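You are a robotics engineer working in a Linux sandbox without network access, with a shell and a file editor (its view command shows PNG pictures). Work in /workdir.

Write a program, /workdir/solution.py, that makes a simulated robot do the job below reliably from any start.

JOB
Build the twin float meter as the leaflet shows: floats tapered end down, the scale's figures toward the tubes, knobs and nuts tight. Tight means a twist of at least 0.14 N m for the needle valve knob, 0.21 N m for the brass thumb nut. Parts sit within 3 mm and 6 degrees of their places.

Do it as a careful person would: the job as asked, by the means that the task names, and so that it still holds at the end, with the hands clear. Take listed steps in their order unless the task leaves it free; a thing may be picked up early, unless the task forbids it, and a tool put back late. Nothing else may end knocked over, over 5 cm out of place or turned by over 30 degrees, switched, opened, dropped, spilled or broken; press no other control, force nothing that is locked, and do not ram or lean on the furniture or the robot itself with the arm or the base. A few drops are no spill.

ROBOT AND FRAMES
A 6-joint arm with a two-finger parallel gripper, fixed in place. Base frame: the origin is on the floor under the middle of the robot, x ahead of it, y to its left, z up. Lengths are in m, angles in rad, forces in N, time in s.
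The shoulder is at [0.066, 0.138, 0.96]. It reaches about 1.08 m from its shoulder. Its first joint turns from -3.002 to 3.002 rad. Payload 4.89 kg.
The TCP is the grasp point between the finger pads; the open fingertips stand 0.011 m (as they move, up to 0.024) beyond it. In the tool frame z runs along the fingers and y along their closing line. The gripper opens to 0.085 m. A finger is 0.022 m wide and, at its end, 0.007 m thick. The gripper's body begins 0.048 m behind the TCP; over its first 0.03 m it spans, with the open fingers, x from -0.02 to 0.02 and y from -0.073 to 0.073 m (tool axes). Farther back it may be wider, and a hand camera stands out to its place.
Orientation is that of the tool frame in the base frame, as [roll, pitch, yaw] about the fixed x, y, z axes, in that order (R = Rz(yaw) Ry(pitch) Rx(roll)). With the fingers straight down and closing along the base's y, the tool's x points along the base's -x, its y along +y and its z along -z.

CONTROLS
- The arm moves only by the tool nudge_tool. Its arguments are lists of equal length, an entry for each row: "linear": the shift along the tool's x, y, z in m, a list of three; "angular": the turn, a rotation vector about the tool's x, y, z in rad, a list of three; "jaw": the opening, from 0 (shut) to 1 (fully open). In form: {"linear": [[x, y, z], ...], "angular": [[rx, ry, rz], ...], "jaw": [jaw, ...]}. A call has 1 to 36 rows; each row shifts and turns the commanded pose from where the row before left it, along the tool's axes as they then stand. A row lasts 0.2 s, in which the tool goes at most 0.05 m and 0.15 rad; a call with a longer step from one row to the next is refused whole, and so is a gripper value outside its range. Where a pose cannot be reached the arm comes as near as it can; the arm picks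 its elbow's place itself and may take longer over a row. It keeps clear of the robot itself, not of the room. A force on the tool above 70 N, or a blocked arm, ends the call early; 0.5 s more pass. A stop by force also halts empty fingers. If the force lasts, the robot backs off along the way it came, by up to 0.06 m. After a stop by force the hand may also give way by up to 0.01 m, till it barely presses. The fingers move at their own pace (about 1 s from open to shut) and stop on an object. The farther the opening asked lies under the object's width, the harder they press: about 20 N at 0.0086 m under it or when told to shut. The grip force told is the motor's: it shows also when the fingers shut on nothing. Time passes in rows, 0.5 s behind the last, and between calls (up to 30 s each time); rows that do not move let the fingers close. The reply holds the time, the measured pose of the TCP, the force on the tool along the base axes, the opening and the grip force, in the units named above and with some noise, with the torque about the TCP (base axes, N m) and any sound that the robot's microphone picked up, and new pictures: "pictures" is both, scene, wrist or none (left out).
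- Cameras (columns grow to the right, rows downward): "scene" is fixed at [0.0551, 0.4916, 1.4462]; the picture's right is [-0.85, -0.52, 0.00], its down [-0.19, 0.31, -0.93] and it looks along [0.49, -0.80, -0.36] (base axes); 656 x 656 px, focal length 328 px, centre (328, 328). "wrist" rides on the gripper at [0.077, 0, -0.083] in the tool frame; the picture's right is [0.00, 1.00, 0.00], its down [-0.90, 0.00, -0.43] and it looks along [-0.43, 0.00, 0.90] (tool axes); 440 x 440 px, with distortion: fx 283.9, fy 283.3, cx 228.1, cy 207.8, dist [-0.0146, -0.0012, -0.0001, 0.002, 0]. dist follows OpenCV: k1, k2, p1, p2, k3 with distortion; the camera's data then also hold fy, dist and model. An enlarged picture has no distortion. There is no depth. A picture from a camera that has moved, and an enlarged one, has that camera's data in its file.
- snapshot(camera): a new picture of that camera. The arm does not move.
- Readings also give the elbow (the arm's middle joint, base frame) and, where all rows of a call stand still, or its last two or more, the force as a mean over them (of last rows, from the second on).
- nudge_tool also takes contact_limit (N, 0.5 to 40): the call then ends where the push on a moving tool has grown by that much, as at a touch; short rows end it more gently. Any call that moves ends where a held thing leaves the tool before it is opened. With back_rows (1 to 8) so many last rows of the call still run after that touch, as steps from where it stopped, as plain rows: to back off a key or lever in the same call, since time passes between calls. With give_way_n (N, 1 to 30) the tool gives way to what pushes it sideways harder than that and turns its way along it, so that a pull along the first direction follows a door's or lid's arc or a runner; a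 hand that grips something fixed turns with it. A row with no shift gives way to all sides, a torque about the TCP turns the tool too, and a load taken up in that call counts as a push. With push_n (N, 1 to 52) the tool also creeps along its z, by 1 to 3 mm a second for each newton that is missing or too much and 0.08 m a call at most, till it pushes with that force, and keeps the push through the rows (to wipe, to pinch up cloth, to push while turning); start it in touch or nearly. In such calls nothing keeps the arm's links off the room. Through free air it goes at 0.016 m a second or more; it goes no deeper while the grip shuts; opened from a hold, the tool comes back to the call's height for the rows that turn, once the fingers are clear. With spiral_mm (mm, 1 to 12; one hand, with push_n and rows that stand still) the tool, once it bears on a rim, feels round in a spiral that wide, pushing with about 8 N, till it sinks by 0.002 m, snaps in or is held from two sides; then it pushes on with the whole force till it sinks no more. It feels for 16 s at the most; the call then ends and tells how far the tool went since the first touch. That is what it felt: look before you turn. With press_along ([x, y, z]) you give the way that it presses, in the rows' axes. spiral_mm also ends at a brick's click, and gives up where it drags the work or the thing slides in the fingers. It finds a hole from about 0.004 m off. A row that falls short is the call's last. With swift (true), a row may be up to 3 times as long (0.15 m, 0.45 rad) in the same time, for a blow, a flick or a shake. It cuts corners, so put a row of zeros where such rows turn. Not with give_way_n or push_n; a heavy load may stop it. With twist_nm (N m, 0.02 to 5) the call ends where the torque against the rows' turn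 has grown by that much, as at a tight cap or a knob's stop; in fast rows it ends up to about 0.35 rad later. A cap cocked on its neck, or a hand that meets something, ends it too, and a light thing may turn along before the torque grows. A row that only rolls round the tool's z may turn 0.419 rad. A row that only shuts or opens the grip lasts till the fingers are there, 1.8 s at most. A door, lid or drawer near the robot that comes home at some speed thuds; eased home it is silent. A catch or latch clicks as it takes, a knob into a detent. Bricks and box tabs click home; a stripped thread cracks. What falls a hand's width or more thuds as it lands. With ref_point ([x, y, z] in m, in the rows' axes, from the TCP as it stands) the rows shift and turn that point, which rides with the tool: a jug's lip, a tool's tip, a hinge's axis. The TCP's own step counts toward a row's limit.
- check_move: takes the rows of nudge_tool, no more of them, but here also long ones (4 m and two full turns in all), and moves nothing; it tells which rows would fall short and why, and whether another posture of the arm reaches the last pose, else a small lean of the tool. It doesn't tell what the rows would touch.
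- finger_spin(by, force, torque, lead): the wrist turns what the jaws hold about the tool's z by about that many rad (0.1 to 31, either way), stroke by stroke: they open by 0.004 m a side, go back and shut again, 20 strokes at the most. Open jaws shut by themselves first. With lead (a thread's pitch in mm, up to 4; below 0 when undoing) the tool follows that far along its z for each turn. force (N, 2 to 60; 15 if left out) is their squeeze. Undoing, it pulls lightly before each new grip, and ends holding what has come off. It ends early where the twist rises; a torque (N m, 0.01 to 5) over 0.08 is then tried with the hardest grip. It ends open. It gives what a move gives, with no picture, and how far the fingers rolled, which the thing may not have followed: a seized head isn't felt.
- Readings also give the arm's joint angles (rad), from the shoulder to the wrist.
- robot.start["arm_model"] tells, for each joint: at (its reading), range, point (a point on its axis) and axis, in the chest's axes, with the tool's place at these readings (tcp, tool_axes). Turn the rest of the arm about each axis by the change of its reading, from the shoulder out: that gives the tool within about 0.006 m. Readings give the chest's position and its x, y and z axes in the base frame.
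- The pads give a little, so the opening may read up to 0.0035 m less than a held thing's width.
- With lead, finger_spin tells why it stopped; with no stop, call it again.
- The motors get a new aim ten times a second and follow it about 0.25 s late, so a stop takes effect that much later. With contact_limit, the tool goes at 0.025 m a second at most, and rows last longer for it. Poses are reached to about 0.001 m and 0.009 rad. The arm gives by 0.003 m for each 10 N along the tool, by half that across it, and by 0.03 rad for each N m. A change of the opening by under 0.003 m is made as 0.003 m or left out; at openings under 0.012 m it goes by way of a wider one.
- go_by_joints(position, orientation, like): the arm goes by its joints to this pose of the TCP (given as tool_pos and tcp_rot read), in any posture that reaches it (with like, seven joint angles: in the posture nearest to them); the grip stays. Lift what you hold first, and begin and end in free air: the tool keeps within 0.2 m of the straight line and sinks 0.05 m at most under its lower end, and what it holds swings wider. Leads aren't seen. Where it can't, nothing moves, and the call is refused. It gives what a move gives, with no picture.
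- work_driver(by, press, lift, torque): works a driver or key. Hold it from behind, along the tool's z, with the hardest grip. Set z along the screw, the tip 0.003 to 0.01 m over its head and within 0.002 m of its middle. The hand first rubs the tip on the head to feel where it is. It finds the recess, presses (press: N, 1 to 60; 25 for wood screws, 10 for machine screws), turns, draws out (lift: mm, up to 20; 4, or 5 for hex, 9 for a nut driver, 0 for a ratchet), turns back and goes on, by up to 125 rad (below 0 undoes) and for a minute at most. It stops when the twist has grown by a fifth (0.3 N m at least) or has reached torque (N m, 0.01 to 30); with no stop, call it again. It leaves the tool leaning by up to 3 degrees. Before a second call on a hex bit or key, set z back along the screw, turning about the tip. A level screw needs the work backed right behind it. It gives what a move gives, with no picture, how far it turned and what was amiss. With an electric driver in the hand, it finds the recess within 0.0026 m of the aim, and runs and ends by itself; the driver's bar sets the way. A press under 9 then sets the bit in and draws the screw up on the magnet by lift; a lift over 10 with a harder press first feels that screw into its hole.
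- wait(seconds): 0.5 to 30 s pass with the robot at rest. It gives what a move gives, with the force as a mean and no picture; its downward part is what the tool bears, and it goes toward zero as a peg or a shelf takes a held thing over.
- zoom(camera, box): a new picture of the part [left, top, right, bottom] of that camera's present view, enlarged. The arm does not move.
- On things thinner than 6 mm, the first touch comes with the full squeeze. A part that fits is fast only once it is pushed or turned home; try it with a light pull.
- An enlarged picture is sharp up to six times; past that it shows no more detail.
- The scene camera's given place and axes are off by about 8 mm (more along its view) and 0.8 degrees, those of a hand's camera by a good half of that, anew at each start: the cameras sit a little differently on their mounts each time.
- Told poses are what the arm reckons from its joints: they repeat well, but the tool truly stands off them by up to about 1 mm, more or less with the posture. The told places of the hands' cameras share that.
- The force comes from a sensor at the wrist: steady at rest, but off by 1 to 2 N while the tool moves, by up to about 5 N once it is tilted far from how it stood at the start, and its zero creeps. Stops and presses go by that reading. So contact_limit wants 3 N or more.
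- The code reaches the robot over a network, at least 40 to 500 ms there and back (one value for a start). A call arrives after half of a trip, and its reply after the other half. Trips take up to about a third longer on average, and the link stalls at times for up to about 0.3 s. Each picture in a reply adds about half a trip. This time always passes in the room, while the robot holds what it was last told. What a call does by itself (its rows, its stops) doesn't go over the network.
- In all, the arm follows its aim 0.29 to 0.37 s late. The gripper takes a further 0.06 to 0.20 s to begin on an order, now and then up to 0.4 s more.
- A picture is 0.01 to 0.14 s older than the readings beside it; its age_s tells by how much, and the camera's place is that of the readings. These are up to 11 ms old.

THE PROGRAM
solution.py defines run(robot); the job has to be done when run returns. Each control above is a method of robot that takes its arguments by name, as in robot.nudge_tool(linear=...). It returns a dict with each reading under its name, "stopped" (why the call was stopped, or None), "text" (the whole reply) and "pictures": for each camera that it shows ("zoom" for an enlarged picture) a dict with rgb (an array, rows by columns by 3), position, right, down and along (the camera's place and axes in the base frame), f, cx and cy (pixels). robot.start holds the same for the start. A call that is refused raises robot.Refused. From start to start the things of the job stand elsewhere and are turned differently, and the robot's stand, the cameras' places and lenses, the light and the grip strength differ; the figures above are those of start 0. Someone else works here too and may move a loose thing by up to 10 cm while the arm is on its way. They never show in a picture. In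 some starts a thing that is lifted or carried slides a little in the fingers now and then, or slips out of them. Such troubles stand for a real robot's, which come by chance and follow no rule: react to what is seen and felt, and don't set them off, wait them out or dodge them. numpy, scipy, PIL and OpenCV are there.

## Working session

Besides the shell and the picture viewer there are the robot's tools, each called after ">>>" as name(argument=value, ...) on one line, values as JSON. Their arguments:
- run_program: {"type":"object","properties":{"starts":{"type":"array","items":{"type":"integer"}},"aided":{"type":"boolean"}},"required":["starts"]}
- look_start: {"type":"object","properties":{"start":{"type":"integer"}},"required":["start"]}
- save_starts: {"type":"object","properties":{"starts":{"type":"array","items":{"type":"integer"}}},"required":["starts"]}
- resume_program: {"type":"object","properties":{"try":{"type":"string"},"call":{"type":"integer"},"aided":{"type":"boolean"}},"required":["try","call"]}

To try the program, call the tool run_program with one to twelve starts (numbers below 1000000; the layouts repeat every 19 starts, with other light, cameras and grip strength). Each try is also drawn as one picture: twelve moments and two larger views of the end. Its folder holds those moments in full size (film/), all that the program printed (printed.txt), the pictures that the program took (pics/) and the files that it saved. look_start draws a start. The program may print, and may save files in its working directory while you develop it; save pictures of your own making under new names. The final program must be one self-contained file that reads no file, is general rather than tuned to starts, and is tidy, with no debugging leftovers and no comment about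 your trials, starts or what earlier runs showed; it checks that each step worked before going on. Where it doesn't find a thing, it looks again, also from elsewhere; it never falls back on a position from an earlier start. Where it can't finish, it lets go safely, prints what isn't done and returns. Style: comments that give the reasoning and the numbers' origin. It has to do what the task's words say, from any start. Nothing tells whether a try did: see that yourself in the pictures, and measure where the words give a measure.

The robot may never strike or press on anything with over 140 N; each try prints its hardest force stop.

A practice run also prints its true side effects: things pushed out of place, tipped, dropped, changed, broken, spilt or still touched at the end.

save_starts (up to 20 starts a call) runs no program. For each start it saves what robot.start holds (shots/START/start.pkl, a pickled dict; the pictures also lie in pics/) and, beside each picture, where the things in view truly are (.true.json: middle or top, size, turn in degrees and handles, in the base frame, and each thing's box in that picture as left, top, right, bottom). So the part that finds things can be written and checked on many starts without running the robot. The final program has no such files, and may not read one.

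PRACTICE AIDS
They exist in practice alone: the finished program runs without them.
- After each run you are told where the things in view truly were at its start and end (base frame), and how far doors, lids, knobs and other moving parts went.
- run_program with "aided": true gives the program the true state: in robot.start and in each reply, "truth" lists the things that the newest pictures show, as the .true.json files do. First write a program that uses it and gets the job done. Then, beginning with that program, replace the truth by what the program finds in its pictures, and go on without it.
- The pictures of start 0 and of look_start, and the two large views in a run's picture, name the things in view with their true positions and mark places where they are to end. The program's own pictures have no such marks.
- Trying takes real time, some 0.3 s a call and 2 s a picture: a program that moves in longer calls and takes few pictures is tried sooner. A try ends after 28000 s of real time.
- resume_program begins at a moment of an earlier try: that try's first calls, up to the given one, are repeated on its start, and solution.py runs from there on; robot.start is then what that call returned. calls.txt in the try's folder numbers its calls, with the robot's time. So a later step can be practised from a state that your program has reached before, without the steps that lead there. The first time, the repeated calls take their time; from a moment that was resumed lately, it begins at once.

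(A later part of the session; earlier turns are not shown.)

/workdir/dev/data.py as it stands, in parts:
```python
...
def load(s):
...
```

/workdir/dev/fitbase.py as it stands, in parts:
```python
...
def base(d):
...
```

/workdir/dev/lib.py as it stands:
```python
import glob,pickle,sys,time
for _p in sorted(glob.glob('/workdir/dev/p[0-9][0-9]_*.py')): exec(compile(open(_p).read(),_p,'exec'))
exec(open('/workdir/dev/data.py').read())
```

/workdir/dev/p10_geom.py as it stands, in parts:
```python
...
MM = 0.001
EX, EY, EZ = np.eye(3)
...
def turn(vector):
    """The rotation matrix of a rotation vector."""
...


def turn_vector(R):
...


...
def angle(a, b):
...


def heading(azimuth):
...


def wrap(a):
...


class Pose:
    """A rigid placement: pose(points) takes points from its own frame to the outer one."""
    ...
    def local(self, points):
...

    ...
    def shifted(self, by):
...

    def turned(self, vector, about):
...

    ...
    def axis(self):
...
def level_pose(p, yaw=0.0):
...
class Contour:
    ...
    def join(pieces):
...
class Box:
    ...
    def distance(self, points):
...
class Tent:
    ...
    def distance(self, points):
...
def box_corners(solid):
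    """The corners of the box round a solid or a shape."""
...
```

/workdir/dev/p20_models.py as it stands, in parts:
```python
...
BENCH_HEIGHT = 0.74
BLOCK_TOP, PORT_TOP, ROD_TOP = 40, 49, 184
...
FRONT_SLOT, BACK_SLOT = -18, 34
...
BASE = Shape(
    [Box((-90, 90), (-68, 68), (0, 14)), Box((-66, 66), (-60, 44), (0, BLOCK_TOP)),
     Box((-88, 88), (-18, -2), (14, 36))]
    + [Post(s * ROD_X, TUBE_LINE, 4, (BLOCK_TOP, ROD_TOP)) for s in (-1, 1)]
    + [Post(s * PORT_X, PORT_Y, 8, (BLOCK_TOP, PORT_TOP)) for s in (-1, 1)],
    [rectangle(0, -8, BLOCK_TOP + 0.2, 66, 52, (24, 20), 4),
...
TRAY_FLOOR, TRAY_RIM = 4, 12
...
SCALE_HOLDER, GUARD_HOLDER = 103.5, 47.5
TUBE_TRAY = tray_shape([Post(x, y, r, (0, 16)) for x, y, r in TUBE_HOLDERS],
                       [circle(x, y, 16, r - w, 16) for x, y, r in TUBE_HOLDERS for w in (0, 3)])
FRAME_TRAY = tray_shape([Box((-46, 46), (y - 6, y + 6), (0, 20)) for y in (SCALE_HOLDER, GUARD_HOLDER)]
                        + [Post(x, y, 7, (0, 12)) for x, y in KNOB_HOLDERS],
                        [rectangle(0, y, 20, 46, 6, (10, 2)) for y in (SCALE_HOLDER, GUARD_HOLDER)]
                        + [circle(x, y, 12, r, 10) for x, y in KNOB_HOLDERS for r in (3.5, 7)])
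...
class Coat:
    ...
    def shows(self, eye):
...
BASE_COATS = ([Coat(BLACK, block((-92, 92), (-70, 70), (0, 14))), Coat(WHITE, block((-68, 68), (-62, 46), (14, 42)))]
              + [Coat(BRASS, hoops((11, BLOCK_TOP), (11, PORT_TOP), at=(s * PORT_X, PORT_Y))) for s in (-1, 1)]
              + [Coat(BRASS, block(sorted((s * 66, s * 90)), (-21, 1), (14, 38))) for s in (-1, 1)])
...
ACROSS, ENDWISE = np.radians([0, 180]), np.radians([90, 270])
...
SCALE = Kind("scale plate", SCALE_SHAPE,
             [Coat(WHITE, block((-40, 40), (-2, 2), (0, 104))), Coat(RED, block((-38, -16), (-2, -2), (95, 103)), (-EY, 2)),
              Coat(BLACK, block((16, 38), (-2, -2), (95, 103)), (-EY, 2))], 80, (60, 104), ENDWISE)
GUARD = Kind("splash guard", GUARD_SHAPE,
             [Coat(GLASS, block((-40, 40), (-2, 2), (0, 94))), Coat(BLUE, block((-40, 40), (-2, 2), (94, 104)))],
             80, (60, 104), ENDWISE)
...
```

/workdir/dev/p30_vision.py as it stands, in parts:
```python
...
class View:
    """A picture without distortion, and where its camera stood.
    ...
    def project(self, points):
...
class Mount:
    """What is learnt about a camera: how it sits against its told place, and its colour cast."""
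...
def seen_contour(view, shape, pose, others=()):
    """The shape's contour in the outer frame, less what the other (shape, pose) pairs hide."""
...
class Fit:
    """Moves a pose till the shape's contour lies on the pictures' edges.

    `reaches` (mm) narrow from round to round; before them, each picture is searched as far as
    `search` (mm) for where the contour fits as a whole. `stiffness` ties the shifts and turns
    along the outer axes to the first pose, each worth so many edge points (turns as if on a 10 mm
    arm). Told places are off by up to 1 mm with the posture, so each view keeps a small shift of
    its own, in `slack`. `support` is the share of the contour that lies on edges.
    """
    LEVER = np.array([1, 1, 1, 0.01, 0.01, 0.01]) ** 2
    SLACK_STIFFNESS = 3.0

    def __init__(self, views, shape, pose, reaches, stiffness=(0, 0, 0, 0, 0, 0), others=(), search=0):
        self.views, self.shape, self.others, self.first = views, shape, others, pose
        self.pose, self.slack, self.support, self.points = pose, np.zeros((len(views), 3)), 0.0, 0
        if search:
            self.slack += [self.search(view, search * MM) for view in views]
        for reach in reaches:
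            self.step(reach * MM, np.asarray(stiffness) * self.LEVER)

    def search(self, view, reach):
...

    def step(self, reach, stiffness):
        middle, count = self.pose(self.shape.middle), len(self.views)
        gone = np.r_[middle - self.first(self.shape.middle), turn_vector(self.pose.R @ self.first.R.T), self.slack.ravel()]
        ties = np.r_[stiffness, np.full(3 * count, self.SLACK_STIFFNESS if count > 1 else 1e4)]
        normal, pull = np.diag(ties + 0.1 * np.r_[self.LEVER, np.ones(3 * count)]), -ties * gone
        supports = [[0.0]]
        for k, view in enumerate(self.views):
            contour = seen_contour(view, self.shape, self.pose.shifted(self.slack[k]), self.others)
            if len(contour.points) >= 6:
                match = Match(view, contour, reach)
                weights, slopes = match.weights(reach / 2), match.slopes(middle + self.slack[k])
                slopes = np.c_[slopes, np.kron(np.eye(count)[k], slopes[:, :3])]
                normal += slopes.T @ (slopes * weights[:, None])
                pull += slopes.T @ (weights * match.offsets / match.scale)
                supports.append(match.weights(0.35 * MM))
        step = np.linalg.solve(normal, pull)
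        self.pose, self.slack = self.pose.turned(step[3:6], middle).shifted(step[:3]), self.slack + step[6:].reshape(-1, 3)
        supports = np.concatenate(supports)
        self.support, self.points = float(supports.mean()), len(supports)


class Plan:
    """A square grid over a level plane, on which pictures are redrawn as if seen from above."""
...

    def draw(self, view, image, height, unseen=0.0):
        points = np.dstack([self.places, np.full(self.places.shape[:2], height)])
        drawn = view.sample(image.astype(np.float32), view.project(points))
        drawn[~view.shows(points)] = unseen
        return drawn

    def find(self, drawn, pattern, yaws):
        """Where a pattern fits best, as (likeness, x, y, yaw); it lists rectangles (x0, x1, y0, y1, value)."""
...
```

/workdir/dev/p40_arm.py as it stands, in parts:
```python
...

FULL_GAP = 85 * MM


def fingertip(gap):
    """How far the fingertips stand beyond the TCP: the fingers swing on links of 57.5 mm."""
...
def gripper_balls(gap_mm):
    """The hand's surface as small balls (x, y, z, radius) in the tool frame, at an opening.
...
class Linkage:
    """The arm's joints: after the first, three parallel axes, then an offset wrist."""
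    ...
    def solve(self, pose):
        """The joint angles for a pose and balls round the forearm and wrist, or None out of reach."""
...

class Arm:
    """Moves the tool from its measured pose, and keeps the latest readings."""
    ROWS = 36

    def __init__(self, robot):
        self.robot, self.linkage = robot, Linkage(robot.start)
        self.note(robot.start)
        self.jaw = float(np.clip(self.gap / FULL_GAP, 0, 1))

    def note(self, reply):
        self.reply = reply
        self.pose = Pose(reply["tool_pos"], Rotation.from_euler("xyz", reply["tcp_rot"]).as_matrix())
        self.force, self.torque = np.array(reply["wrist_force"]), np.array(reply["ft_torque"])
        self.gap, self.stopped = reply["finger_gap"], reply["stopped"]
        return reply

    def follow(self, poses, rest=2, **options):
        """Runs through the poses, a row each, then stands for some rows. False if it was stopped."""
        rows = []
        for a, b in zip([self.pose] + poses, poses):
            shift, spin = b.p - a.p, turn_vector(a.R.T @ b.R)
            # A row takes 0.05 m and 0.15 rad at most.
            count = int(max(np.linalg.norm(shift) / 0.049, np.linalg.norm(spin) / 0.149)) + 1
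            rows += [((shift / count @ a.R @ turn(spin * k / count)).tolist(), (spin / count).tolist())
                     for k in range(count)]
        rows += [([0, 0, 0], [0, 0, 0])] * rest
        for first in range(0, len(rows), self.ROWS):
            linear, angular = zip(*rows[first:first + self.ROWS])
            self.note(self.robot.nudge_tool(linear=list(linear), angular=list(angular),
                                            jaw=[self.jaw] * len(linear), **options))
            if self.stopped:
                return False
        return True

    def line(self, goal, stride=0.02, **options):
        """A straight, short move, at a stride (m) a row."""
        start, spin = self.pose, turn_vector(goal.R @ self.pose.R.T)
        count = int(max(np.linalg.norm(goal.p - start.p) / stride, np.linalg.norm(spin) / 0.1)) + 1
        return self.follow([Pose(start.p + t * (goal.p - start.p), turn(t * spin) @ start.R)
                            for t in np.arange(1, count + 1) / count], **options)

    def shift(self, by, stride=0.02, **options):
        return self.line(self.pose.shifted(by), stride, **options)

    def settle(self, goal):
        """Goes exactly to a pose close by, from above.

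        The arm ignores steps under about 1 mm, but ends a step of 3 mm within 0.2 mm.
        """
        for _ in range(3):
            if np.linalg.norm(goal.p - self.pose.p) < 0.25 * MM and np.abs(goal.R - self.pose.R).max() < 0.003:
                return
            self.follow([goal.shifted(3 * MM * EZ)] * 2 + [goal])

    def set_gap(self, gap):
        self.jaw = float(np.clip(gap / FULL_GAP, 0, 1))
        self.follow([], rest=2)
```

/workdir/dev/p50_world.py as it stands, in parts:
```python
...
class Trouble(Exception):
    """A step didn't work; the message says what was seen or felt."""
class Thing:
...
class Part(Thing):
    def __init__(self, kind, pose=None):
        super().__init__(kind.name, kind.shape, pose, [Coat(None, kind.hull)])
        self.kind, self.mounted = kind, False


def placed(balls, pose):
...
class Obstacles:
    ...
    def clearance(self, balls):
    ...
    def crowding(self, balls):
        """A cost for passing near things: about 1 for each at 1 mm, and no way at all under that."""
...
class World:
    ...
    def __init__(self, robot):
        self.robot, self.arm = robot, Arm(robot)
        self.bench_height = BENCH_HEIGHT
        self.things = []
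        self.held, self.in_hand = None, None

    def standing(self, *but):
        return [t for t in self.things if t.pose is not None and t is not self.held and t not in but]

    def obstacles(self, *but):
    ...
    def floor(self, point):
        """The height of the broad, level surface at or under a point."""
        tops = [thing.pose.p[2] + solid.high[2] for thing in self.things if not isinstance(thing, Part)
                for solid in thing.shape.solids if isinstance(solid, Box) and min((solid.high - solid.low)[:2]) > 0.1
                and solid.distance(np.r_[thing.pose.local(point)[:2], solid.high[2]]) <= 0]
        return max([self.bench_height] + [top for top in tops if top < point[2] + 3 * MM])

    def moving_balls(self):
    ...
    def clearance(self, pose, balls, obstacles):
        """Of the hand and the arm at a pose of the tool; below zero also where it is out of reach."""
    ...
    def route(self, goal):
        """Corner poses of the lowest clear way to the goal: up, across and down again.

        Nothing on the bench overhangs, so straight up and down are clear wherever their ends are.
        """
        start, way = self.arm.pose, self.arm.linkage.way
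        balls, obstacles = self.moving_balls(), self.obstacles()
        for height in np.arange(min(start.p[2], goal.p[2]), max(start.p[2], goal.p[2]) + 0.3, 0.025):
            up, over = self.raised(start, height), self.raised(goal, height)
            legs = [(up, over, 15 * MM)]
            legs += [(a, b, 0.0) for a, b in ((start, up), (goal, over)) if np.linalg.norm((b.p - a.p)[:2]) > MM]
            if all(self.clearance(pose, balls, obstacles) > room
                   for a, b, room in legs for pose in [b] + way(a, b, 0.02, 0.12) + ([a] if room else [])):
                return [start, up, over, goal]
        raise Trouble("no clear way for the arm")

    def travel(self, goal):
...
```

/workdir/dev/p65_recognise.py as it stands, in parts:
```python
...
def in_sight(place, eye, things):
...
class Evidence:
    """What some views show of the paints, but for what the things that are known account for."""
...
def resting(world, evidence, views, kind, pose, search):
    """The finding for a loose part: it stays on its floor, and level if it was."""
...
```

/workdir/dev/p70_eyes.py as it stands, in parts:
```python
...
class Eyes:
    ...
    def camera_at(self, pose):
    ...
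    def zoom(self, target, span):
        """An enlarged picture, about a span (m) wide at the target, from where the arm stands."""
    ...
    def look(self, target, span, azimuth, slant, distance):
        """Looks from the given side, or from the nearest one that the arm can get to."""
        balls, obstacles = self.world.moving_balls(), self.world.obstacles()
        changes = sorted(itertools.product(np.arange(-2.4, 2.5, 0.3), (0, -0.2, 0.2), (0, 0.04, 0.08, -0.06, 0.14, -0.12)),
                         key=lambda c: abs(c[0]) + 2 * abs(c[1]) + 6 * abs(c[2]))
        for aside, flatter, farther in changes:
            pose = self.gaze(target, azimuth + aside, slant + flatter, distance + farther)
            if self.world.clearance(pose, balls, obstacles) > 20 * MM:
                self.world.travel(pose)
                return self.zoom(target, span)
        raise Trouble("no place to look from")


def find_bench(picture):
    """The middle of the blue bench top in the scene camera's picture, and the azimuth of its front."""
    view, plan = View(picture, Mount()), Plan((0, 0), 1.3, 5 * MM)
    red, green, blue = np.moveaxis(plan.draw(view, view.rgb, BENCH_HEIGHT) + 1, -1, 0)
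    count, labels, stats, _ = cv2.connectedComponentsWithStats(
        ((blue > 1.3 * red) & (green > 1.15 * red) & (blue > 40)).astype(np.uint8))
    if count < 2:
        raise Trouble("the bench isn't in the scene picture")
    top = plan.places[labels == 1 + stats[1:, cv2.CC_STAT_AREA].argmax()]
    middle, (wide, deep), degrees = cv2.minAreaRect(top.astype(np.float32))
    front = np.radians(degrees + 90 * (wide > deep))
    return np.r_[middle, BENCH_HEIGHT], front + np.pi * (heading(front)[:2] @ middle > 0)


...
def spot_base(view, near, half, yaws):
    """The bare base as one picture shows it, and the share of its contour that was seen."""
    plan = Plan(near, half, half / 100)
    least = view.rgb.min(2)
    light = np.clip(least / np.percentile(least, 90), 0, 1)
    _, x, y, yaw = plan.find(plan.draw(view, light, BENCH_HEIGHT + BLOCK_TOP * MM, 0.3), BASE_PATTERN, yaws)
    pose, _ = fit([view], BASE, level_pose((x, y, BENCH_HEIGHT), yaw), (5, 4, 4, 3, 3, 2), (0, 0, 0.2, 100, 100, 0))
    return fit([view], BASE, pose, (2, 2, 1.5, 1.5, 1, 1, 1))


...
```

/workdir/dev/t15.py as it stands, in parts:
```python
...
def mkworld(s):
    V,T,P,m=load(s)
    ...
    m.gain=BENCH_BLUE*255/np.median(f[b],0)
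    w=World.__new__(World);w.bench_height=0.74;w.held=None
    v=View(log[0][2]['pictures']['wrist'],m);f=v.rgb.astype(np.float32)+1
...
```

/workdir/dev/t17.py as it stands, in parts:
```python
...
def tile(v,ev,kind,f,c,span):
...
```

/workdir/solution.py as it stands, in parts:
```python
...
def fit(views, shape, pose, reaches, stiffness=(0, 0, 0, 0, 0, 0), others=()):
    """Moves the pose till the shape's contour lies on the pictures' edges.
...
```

```bash
cd /workdir; python3 - <<'E'
import re
def sub(path, old, new):
    s=open(path).read(); assert s.count(old)==1,(path,old,s.count(old)); open(path,'w').write(s.replace(old,new))
p='dev/p30_vision.py'
sub(p,'''    `search` (mm) for where the contour fits as a whole. `stiffness` ties the shifts and turns
    along the outer axes to the first pose, each worth so many edge points (turns as if on a 10 mm
    arm). Told''','''    `search` (mm) for where the contour fits as a whole. `stiffness` ties the shifts and turns
    along `axes` to the first pose, each worth so many edge points (turns as if on a 10 mm
    arm). Told''')
sub(p,'''    def __init__(self, views, shape, pose, reaches, stiffness=(0, 0, 0, 0, 0, 0), others=(), search=0):
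        self.views, self.shape, self.others, self.first = views, shape, others, pose
        self.pose, self.slack, self.support, self.points = pose, np.zeros((len(views), 3)), 0.0, 0
        if search:
            self.slack += [self.search(view, search * MM) for view in views]
        for reach in reaches:
            self.step(reach * MM, np.asarray(stiffness) * self.LEVER)
''','''    def __init__(self, views, shape, pose, reaches, stiffness=(0, 0, 0, 0, 0, 0), others=(), search=0, axes=np.eye(3)):
        self.views, self.shape, self.others, self.first = views, shape, others, pose
        self.pose, self.slack, self.support, self.points = pose, np.zeros((len(views), 3)), 0.0, 0
        both = np.kron(np.eye(2), axes)
        self.ties = np.eye(6 + 3 * len(views)) * (self.SLACK_STIFFNESS if len(views) > 1 else 1e4)
        self.ties[:6, :6] = both * (stiffness * self.LEVER) @ both.T
        if search:
            self.slack += [self.search(view, search * MM) for view in views]
        for reach in reaches:
            self.step(reach * MM)
''')
sub(p,'def step(self, reach, stiffness):','def step(self, reach):')
sub(p,'''        ties = np.r_[stiffness, np.full(3 * count, self.SLACK_STIFFNESS if count > 1 else 1e4)]
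        normal, pull = np.diag(ties + 0.1 * np.r_[self.LEVER, np.ones(3 * count)]), -ties * gone
''','''        normal, pull = self.ties + 0.1 * np.diag(np.r_[self.LEVER, np.ones(3 * count)]), -self.ties @ gone
''')
sub(p,'''        points = np.dstack([self.places, np.full(self.places.shape[:2], height)])
        drawn =''','''        points = self.at(height)
        drawn =''')
sub(p,'''    def draw(self, view, image, height, unseen=0.0):''','''    def at(self, height):
        return np.dstack([self.places, np.full(self.places.shape[:2], height)])

    def draw(self, view, image, height, unseen=0.0):''')
p='dev/p40_arm.py'
s=open(p).read(); s=s[:s.index('class Arm:')]+'''class Arm:
    """Moves the tool, and keeps the latest readings.

    Rows count from the commanded pose, which isn't told; `aim` keeps track of it. Each move ends
    about 0.25 mm off it, so to plan from the measured pose would double that error.
    """
    ROWS = 36

    def __init__(self, robot):
        self.robot, self.linkage = robot, Linkage(robot.start)
        self.note(robot.start)
        self.aim, self.opening = self.pose, self.gap

    def note(self, reply):
        self.pose = Pose(reply["tool_pos"], Rotation.from_euler("xyz", reply["tcp_rot"]).as_matrix())
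        self.force, self.torque = np.array(reply["wrist_force"]), np.array(reply["ft_torque"])
        self.gap, self.stopped = reply["finger_gap"], reply["stopped"]
        self.reply = reply  #D

    def send(self, rows, **options):
        """Runs rows of (shift, spin, opening), given in the tool's axes. False if it was stopped."""
        for first in range(0, len(rows), self.ROWS):
            shifts, spins, openings = (np.array(column, float) for column in zip(*rows[first:first + self.ROWS]))
            self.note(self.robot.nudge_tool(linear=shifts.tolist(), angular=spins.tolist(),
                                            jaw=np.clip(openings / FULL_GAP, 0, 1).tolist(), **options))
            self.opening = openings[-1]
            for shift, spin in zip(shifts, spins):
                self.aim = self.aim @ Pose(shift, turn(spin))
            off = self.pose.p - self.aim.p, turn_vector(self.pose.R @ self.aim.R.T)
            if self.stopped or np.linalg.norm(off[0]) > 5 * MM or np.linalg.norm(off[1]) > 0.05:
                self.aim = self.pose
            elif np.linalg.norm(self.force) < 2.5:
                self.aim = Pose(self.aim.p + off[0] / 4, turn(off[1] / 4) @ self.aim.R)
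            if self.stopped:
                return False
        return True

    def follow(self, poses, rest=2, **options):
        """Runs through the poses, a row each, then stands for some rows. False if it was stopped."""
        rows = []
        for a, b in zip([self.aim] + poses, poses):
            shift, spin = b.p - a.p, turn_vector(a.R.T @ b.R)
            # A row takes 0.05 m and 0.15 rad at most.
            count = int(max(np.linalg.norm(shift) / 0.049, np.linalg.norm(spin) / 0.149)) + 1
            rows += [(shift / count @ a.R @ turn(spin * k / count), spin / count, self.opening) for k in range(count)]
        return self.send(rows + [(STILL, STILL, self.opening)] * rest, **options)

    def line(self, goal, stride=0.02, **options):
        """A straight, short move, at a stride (m) a row."""
        start, spin = self.aim, turn_vector(goal.R @ self.aim.R.T)
        count = int(max(np.linalg.norm(goal.p - start.p) / stride, np.linalg.norm(spin) / 0.1)) + 1
        return self.follow([Pose(start.p + t * (goal.p - start.p), turn(t * spin) @ start.R)
                            for t in np.arange(1, count + 1) / count], **options)

    def rise(self, by):
        return self.line(self.aim.shifted(by * EZ), 0.01)

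    def set_gap(self, gap):
        self.opening = gap
        self.follow([])
'''
s=s.replace('FULL_GAP = 85 * MM\n','FULL_GAP = 85 * MM\nSTILL = np.zeros(3)\n');open(p,'w').write(s)
p='dev/p50_world.py'
sub(p,"start, way = self.arm.pose, self.arm.linkage.way","start, way = self.arm.aim, self.arm.linkage.way")
sub(p,'''        self.kind, self.mounted = kind, False
''','''        self.kind = kind
        self.on_base = None  # once it is mounted: its pose in the base's frame
''')
sub(p,'''        self.things = []
        self.held, self.in_hand = None, None
''','''        self.things, self.parts, self.base = [], [], Thing("meter base", BASE, None, BASE_COATS)
        self.held, self.in_hand = None, None
''')
sub(p,'''        return [t for t in self.things if t.pose is not None and t is not self.held and t not in but]
''','''        return [t for t in [self.base] + self.things + self.parts
                if t.pose is not None and t is not self.held and t not in but]

    def move_base(self, pose):
        self.base.pose = pose
        for part in self.parts:
            if part.on_base is not None:
                part.pose = pose @ part.on_base
''')
sub(p,'''for thing in self.things if not isinstance(thing, Part)
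''','''for thing in self.standing() if thing.shape.opaque
''')
E
cat > dev/p60_grips.py <<'E'


# --------------------------------------------------------------------- grips

class Grip:
    """How the tool sits on a part (`tool`, in the part's frame), but for its azimuth round the axis."""

    def __init__(self, kind, tool):
        self.kind, self.tool = kind, tool
        self.turns = azimuth_turns(kind)
        # The pads are 22 mm wide and 38 mm long; a margin of 1 mm allows for a miss.
        x, _, z = tool.local(np.outer(np.arange(*kind.band, 0.5 * MM) + 0.25 * MM, EZ)).T
        depth = fingertip(kind.width) - z
        on_pad = (np.abs(x) < 10 * MM) & (depth > 0) & (depth < 36 * MM)
        self.bearing = 0.5 * MM * on_pad.sum()
        self.cost = np.inf
        if on_pad.any():
            # A good grip bears on a good length of the part, well within the pads' edges.
            ample = min(0.75 * np.ptp(kind.band), max(0.2 * kind.band[1], 10 * MM))
            inside = np.minimum(11 * MM - np.abs(x), depth)[on_pad].max()
            self.cost = (3 * max(1 - self.bearing / ample, 0) ** 2 + 3 * max(1 - inside / (7 * MM), 0) ** 2
                         + 0.4 * (x[on_pad].mean() / (8 * MM)) ** 2 + 0.1 * angle(tool.axis, -EZ))

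    @functools.cached_property
    def clear_of_palm(self):
        balls = gripper_balls(round(self.kind.width / MM))
        body = balls[balls[:, 3] > MM]
        return (self.kind.shape.solids[0].distance(self.tool(body[:, :3])) > body[:, 3]).all()

    def spread(self, balls, part_pose):
        """Where balls that ride with the tool are, for each azimuth."""
        centres = self.tool(balls[:, :3]) @ (part_pose.R @ self.turns).transpose(0, 2, 1) + part_pose.p
        return np.dstack([centres, np.tile(balls[:, 3], (len(self.turns), 1))])

    def slants(self, part_pose):
        """How far the tool leans off the vertical, for each azimuth."""
        return np.arccos(np.clip(-(self.turns @ self.tool.axis) @ part_pose.R[2], -1, 1))


@functools.lru_cache(None)
def azimuth_turns(kind):
    return np.array([turn(azimuth * EZ) for azimuth in kind.azimuths])


@functools.lru_cache(None)
def grips_of(kind):
    """All grips that bear on 4 mm of the part or more. The fingers close square to its axis, and
    lean about that closing line; a spot near the part's top lies some depth behind their tips."""
    spot = max(kind.band.mean(), kind.band[1] - 14 * MM) * EZ
    grips = []
    for lean in np.radians(np.arange(-170, 181, 10)):
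        R = np.diag([1, -1, -1]) @ turn(lean * EY)
        for depth, aside in itertools.product((-2, -0.5, 1, 2.5, 4, 5.5, 7, 9, 12), (0, -4, 4, -7, 7)):
            grips.append(Grip(kind, Pose(spot - R @ [aside * MM, 0, fingertip(kind.width) - depth * MM], R)))
    return [grip for grip in grips if grip.bearing >= 4 * MM]


@functools.lru_cache(None)
def swept_balls(open_mm, shut_mm):
    """The open hand, and its pads where they end up: they reach farther as they close."""
    shut = gripper_balls(shut_mm)
    return np.r_[gripper_balls(open_mm), shut[shut[:, 3] == 0][::3]]


class Stance:
    """The tool at a part, with the opening that the fingers have while they are off it."""

    def __init__(self, cost=np.inf, pose=None, gap=None):
        self.cost, self.pose, self.gap = cost, pose, gap


STANDOFF = 40 * MM
STEEPEST = 1.75  # the tool leans at most a little beyond the level


def best_stance(world, grip, part_pose, obstacles, allowed=True, limit=np.inf):
    """The cheapest way to have a grip on a part at a pose, if one costs less than the limit."""
    best, linkage = Stance(limit), world.arm.linkage
    width, slants = round(grip.kind.width / MM), grip.slants(part_pose)
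    for room, price in ((11, 0.0), (6, 0.5)):
        gap = min(width + room, 85)
        balls = swept_balls(gap, width)
        fixed = np.where(allowed & (slants < STEEPEST), price + 2 * slants ** 2, np.inf)
        if fixed.min() >= best.cost:
            break
        # A few of the balls give a bound that rules out most azimuths quickly.
        bounds = fixed + obstacles.crowding(grip.spread(balls[::11], part_pose))
        for k in np.argsort(bounds):
            if bounds[k] >= best.cost:
                break
            pose = part_pose @ Pose(R=grip.turns[k]) @ grip.tool
            posture = linkage.solve(pose)
            if posture is None or linkage.solve(pose.shifted(STANDOFF * EZ)) is None:
                continue
            # With the last joint near its middle, the camera is on the robot's side.
            strain = 0.06 * posture[0][5] ** 2
            if bounds[k] + strain < best.cost:
                cost = fixed[k] + strain + obstacles.crowding(np.r_[placed(balls, pose), posture[1]])
                if cost < best.cost:
                    best = Stance(cost, pose, gap * MM)
    return best if best.pose is not None else Stance()


class Move:
    """A way to take a part from where it is to a goal: the stance for taking it, and the cost of it all."""

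    def __init__(self, cost=np.inf, start=None, take=None, grip=None):
        self.cost, self.start, self.take, self.grip = cost, start, take, grip


def plan_move(world, part, goal, limit=np.inf):
    """The cheapest move of a part to a pose, if one costs less than the limit."""
    kind, obstacles, best = part.kind, world.obstacles(part), Move()
    tips = np.array([(x, s * (kind.width / 2 + y), fingertip(kind.width), 0)
                     for x in (-11 * MM, 0, 11 * MM) for y in (0, 10 * MM) for s in (-1, 1)])
    starts = [part.pose] + [part.pose.turned(np.pi * part.pose.R[:, 0], part.middle)] * kind.mirrored
    # A plate keeps its face to the front: then the hand's azimuth is the same at both ends.
    choices = np.eye(2, dtype=bool) if kind.azimuths is ENDWISE else [True]
    for start in sorted(starts, key=lambda pose: angle(pose.axis, goal.axis)):
        grips = [g for g in grips_of(kind) if max(g.slants(start).min(), g.slants(goal).min()) < STEEPEST
                 and g.cost + 2 * g.slants(start).min() ** 2 + 2 * g.slants(goal).min() ** 2 < limit]
        if not grips:
            continue
        # The fingertips alone tell what each grip costs at the least, so few have to be tried in full.
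        taking, leaving = ((2 * np.array([g.slants(pose) for g in grips]) ** 2
                            + obstacles.crowding(np.array([g.spread(tips, pose) for g in grips]))).min(1)
                           for pose in (start, goal))
        bounds = taking + leaving + [g.cost for g in grips]
        for k in np.argsort(bounds):
            grip = grips[k]
            if bounds[k] >= limit:
                break
            for allowed in choices if grip.clear_of_palm else ():
                take = best_stance(world, grip, start, obstacles, allowed, limit - grip.cost - leaving[k])
                if take.pose is not None:
                    leave = best_stance(world, grip, goal, obstacles, allowed, limit - grip.cost - take.cost)
                    if leave.pose is not None:
                        best = Move(grip.cost + take.cost + leave.cost, start, take, grip)
                        limit = 0.9 * best.cost - 0.05
    return best
E
python3 - <<'E'
def sub(path, old, new):
    s=open(path).read(); assert s.count(old)==1,(path,old,s.count(old)); open(path,'w').write(s.replace(old,new))
p='/workdir/dev/p70_eyes.py'
sub(p,'''        """Looks from the given side, or from the nearest one that the arm can get to."""
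        balls, obstacles = self.world.moving_balls(), self.world.obstacles()
''','''        """Looks from the given side, or from the nearest one that the arm can get to and that has a free view."""
        balls, obstacles = self.world.moving_balls(), self.world.obstacles()
        others = [thing for thing in self.world.standing() if np.linalg.norm(thing.middle - target) > 0.06]
''')
sub(p,'''            if self.world.clearance(pose, balls, obstacles) > 20 * MM:
                self.world.travel(pose)
                return self.zoom(target, span)
''','''            if self.world.clearance(pose, balls, obstacles) > 20 * MM and in_sight(target, self.camera_at(pose).p, others):
                self.world.travel(pose)
                return self.zoom(target, span)
''')
sub(p,'''    """The bare base as one picture shows it, and the share of its contour that was seen."""''','''    """The fit of the base to one picture, searched for within a distance (m) of a place."""''')
sub(p,'''    pose, _ = fit([view], BASE, level_pose((x, y, BENCH_HEIGHT), yaw), (5, 4, 4, 3, 3, 2), (0, 0, 0.2, 100, 100, 0))
    return fit([view], BASE, pose, (2, 2, 1.5, 1.5, 1, 1, 1))
''','''    rough = Fit([view], BASE, level_pose((x, y, BENCH_HEIGHT), yaw), (5, 4, 4, 3, 3, 2), (0, 0, 0.2, 100, 100, 0))
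    return Fit([view], BASE, rough.pose, (2, 2, 1.5, 1.5, 1, 1, 1))
''')
E
sed -i 's/w=World.__new__(World);w.bench_height=0.74;w.held=None/w=World.__new__(World);w.bench_height=0.74;w.held=None;w.parts=[];w.base=Thing("base",BASE,P,BASE_COATS)/; s/w.things=\[Thing(.base.,BASE,P,BASE_COATS),/w.things=[/' dev/t15.py
export OMP_NUM_THREADS=1; (python3 dev/t16.py 0 1 2 3 4 5 6 7 8 9 > /tmp/a.txt &  python3 dev/t16.py 10 11 12 13 14 15 16 17 18 > /tmp/b.txt; wait); cat /tmp/a.txt /tmp/b.txt | grep BAD; cat /tmp/a.txt /tmp/b.txt | wc -l
```

```text
4 narrow float       n1 t1.4 e26.4 tilt 50/0 c0.85 s0.00 e0.46 q1.31 BAD other 1.41
8 wide tube bush NONE BAD
8 wide sight tube NONE BAD
8 wide float NONE BAD
8 wide float stop NONE BAD
8 narrow tube bush NONE BAD
8 narrow sight tube NONE BAD
8 narrow float NONE BAD
8 narrow float stop NONE BAD
12 needle valve knob  n1 t1.5 e4.9 tilt 90/90 c0.88 s0.01 e0.55 q1.42 BAD None
13 wide sight tube NONE BAD
13 narrow float NONE BAD
247
```

```bash
cd /workdir; python3 - <<'E'
def sub(path, old, new):
    s=open(path).read(); assert s.count(old)==1,(path,old,s.count(old)); open(path,'w').write(s.replace(old,new))
p='/workdir/dev/p70_eyes.py'
s=open(p).read()
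i=s.index('def find_bench(picture):')
open(p,'w').write(s[:i].rstrip()+'\n')
open('/workdir/dev/p75_fixtures.py','w').write('''

# ------------------------------------------------------ the bench's fixtures

def bench_blue(rgb):
    red, green, blue = np.moveaxis(rgb + 1.0, -1, 0)
    return (blue > 1.3 * red) & (green > 1.15 * red) & (blue > 40)


def lightness(view, dark):
    """From 0 for pixels that are coloured or darker than a share of white, to 1 for white ones."""
    least = view.rgb.min(2)
    return np.clip((least / np.percentile(least, 95) - dark) / (0.85 - dark), 0, 1)


def bench_outline(views):
    """The corners of the blue bench top, as far as the views show it."""
    plan = Plan((0, 0), 1.3, 5 * MM)
    blue = np.max([plan.draw(view, bench_blue(view.rgb), BENCH_HEIGHT) for view in views], 0) > 0.5
    count, labels, stats, _ = cv2.connectedComponentsWithStats(blue.astype(np.uint8))
    if count < 2:
        raise Trouble("the bench isn't in the pictures")
    return cv2.convexHull(plan.places[labels == 1 + stats[1:, cv2.CC_STAT_AREA].argmax()].astype(np.float32))


def find_bench(picture):
    """The bench's frame from the scene camera: in its middle, with y away from the robot."""
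    middle, (wide, deep), degrees = cv2.minAreaRect(bench_outline([View(picture, Mount())]))
    back = np.radians(degrees + 90 * (wide > deep))
    back += np.pi * (heading(back)[:2] @ middle < 0)
    return level_pose((*middle, BENCH_HEIGHT), back - np.pi / 2)


# Seen from above: the base is a light block with two dark slots on a dark plate, a tray a light
# square on the dark bench, and the leaflet's foot a light bar with the bench before it.
BASE_PATTERN = [(-80, 80, -68, 58, -1), (-66, 66, -60, 44, 1)] + [
    (-40, 40, y - 2.5, y + 2.5, -3) for y in (FRONT_SLOT, BACK_SLOT)]
TRAY_PATTERN = [(-145, 145, -150, 150, -1), (-125, 125, -130, 130, 1), (-105, 105, -110, 110, 0)]
LEAFLET_PATTERN = [(-235, 235, -20, 25, -1), (-210, 210, 0, 25, 1)]
LEVEL = (0, 0, 1e3, 1e5, 1e5, 0)  # the stiffness for a thing that stands on a known floor


def match_pattern(view, light, pattern, height, near, reach, turn_reach):
    """The pose within reach (m, rad) of another at which a pattern fits a picture best."""
    size = np.abs([r[:4] for r in pattern]).max() * MM
    plan = Plan(near.p, reach + 1.2 * size, (reach + size) / 100)
    yaws = near.yaw + np.arange(-turn_reach, turn_reach + 0.01, plan.cell / size)
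    _, x, y, yaw = plan.find(plan.draw(view, light, BENCH_HEIGHT + height * MM, 0.3), pattern, yaws)
    return level_pose((x, y, BENCH_HEIGHT), yaw)


def spot_base(view, near, reach, turn_reach, others=()):
    """The base's fit to one picture. Its height is left free, as the camera may be off its told place."""
    pose = match_pattern(view, lightness(view, 0), BASE_PATTERN, BLOCK_TOP, near, reach, turn_reach)
    rough = Fit([view], BASE, pose, (5, 4, 4, 3, 3, 2), (0, 0, 0.2, 100, 100, 0), others)
    return Fit([view], BASE, rough.pose, (2, 2, 1.5, 1.5, 1, 1, 1), others=others)


def calibrate(mount, fits):
    """Finds how the camera sits on its mount: the error that makes all fits of the base agree.

    Gives the base's pose and what is left of the disagreement, in pixels.
    """
    seen = []
    for fit in fits:
        points = seen_contour(fit.views[0], BASE, fit.pose).points
        seen.append((fit.views[0], fit.pose.local(points), fit.views[0].project(points)))

    def misses(x):
        mount.error = Pose(x[:3], turn(x[3:6]))
        base = level_pose((x[6], x[7], BENCH_HEIGHT), x[8])
        return np.concatenate([(view.project(base(points)) - pixels).ravel() for view, points, pixels in seen])

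    best = least_squares(misses, np.r_[np.zeros(6), fits[0].pose.p[:2], fits[0].pose.yaw], x_scale=0.01).x
    return level_pose((best[6], best[7], BENCH_HEIGHT), best[8]), float(np.sqrt(np.mean(misses(best) ** 2)))


def spot_leaflet(view, base):
    return match_pattern(view, lightness(view, 0.5), LEAFLET_PATTERN, 0, base @ Pose((0, 0.15, 0)), 0.15, 0.3)


def spot_trays(overview, views, base):
    """The trays to both sides of the base; their holders tell which is which."""
    fits = []
    for side in (-1, 1):
        pose = match_pattern(overview, lightness(overview, 0.3), TRAY_PATTERN, TRAY_RIM,
                             base @ Pose((side * 0.27, -0.05, 0)), 0.1, 0.6)
        near = [view for view in views if view.shows(pose(box_corners(TUBE_TRAY))).any()]
        fits.append([Fit(near, shape, pose, (8, 6, 4, 3, 2, 1.5, 1.5), LEVEL) for shape in (TUBE_TRAY, FRAME_TRAY)])
    (left_tube, left_frame), (right_tube, right_frame) = fits
    return max((left_tube, right_frame), (right_tube, left_frame), key=lambda pair: pair[0].support + pair[1].support)
''')
E
cat > dev/u2.py <<'E'
import sys;__name__='x';exec(open('dev/t15.py').read())
for s in map(int,sys.argv[1:]):
    w,V,T,P,vs=mkworld(s);t0=time.time()
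    log,_=pickle.load(open(f'/workdir/data/c{s}.pkl','rb'));ov=View(log[0][2]['pictures']['wrist'],vs[0].mount)
    vs=[v for t,v in V if t=='obl']
    st=pickle.load(open(f'shots/{s}/start.pkl','rb'));B=find_bench(st['pictures']['scene'])
    f=spot_base(View(log[0][2]['pictures']['wrist'],Mount()),B,0.25,0.5)
    L=spot_leaflet(ov,P);L0=w.things[0].pose
    line=f'{s} bench {np.round(P.local(B.p)[:2]*1000)} {wrap(B.yaw-P.yaw):.2f} base {np.round((f.pose.p-P.p)*1000)} {f.support:.2f} leaf {np.round((L.p-L0.p)[:2]*1000)} '
    tr=spot_trays(ov,vs,P)
    for f in tr:
        t=[t for t in w.things if t.shape is f.shape][0]
        line+=f' | {np.round((f.pose.p-t.pose.p)[:2]*1000,1)} {np.degrees(wrap(f.pose.yaw-t.pose.yaw)):.1f} s{f.support:.2f}'
    for k,y in((SCALE,SCALE_HOLDER),(GUARD,GUARD_HOLDER)):
        t=[t for t in w.things if getattr(t,'kind',0) is k][0]
        pose=tr[1].pose@Pose(np.array([0,y,4])*MM);ev=Evidence(vs,[u for u in w.standing() if not isinstance(u,Part)])
        fs=[resting(w,ev,ev.near(pose(k.shape.middle)),k,p,3) for p in (pose,pose@level_pose((0,0,0),np.pi),tr[1].pose@Pose(np.array([0,151-y,4])*MM))]
        line+=f' | {np.round((fs[0].pose.p-t.pose.p)[:2]*1000,1)} '+' '.join(f'{f.quality:.2f}' for f in fs)+f' s{fs[0].support:.2f}'
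    print(line,round(time.time()-t0,1))
E
export OMP_NUM_THREADS=1; (python3 dev/u2.py 0 1 2 3 4 5 6 7 8 9 > /tmp/a.txt &  python3 dev/u2.py 10 11 12 13 14 15 16 17 18 > /tmp/b.txt; wait); cat /tmp/a.txt /tmp/b.txt
```

```text
0 bench [37. 30.] -0.01 base [-3.  2.  3.] 0.65 leaf [3. 2.]  | [0.  0.5] 0.2 s0.75 | [-1.3  0.6] 0.4 s0.54 | [0.6 0.8] 1.15 1.08 0.58 s0.52 | [0.1 0.1] 1.35 1.55 0.76 s0.49 3.5
1 bench [-79.  62.] -0.01 base [ 7.  2. 11.] 0.60 leaf [-1. -1.]  | [-2.2  0.2] -0.5 s0.72 | [-2.3  2.9] -0.1 s0.34 | [-1.6  0.2] 1.14 1.10 0.46 s0.44 | [-0.7 -0.1] 1.31 1.55 0.46 s0.44 3.3
2 bench [-10.  62.] -0.01 base [-3.  1. 12.] 0.63 leaf [-5. -5.]  | [ 0.1 -0.2] 0.2 s0.61 | [ 0.5 -0.8] -0.1 s0.59 | [1.  0.6] 1.28 1.25 0.73 s0.49 | [ 1.3 -0. ] 1.42 1.65 0.46 s0.58 3.3
3 bench [12. 61.] 0.03 base [-9. 11.  5.] 0.65 leaf [6. 5.]  | [0.  0.5] -0.5 s0.70 | [-0.9 -0.7] 0.2 s0.58 | [-1.1 -0.9] 1.14 1.10 0.62 s0.53 | [-0.8 -0.5] 1.21 1.39 0.43 s0.50 2.7
10 bench [ 8. 57.] -0.00 base [-9.  4. 16.] 0.56 leaf [ 0. -0.]  | [-1.7  1. ] 0.3 s0.67 | [-0.9  1.5] 0.3 s0.44 | [-1.3  2.1] 1.10 1.08 0.62 s0.42 | [-1.3  1.4] 1.33 1.47 0.63 s0.54 3.0
11 bench [-7. 72.] -0.01 base [ 1.  6. 11.] 0.54 leaf [1. 0.]  | [-0.1  1.2] -0.1 s0.61 | [-1.1  1. ] -0.5 s0.43 | [-0.2  0.8] 0.98 1.02 0.53 s0.37 | [-0.7  1.3] 1.31 1.48 0.89 s0.44 3.0Traceback (most recent call last):
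  File "/workdir/dev/u2.py", line 17, in <module>
    fs=[resting(w,ev,ev.near(pose(k.shape.middle)),k,p,3) for p in (pose,pose@level_pose((0,0,0),np.pi),tr[1].pose@Pose(np.array([0,151-y,4])*MM))]
        ~~~~~~~^^^^^^^^^^^^^^^^^^^^^^^^^^^^^^^^^^^^^^^^^^
  File "/workdir/dev/p65_recognise.py", line 152, in resting
    finding = Finding(evidence, views, kind, pose, (0, 0, 1e3, tilting, tilting, 0), search)
  File "/workdir/dev/p65_recognise.py", line 126, in __init__
    fit = Fit(views, kind.shape, pose, (wide, 0.8 * wide, 0.6 * wide, 1.5, 1.5, 1, 1), stiffness, others, search)
  File "/workdir/dev/p30_vision.py", line 178, in __init__
    self.slack += [self.search(view, search * MM) for view in views]
ValueError: operands could not be broadcast together with shapes (0,3) (0,) (0,3) 
Traceback (most recent call last):
  File "/workdir/dev/u2.py", line 17, in <module>
    fs=[resting(w,ev,ev.near(pose(k.shape.middle)),k,p,3) for p in (pose,pose@level_pose((0,0,0),np.pi),tr[1].pose@Pose(np.array([0,151-y,4])*MM))]
        ~~~~~~~^^^^^^^^^^^^^^^^^^^^^^^^^^^^^^^^^^^^^^^^^^
  File "/workdir/dev/p65_recognise.py", line 152, in resting
    finding = Finding(evidence, views, kind, pose, (0, 0, 1e3, tilting, tilting, 0), search)
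  File "/workdir/dev/p65_recognise.py", line 126, in __init__
    fit = Fit(views, kind.shape, pose, (wide, 0.8 * wide, 0.6 * wide, 1.5, 1.5, 1, 1), stiffness, others, search)
  File "/workdir/dev/p30_vision.py", line 178, in __init__
    self.slack += [self.search(view, search * MM) for view in views]
ValueError: operands could not be broadcast together with shapes (0,3) (0,) (0,3) 
```

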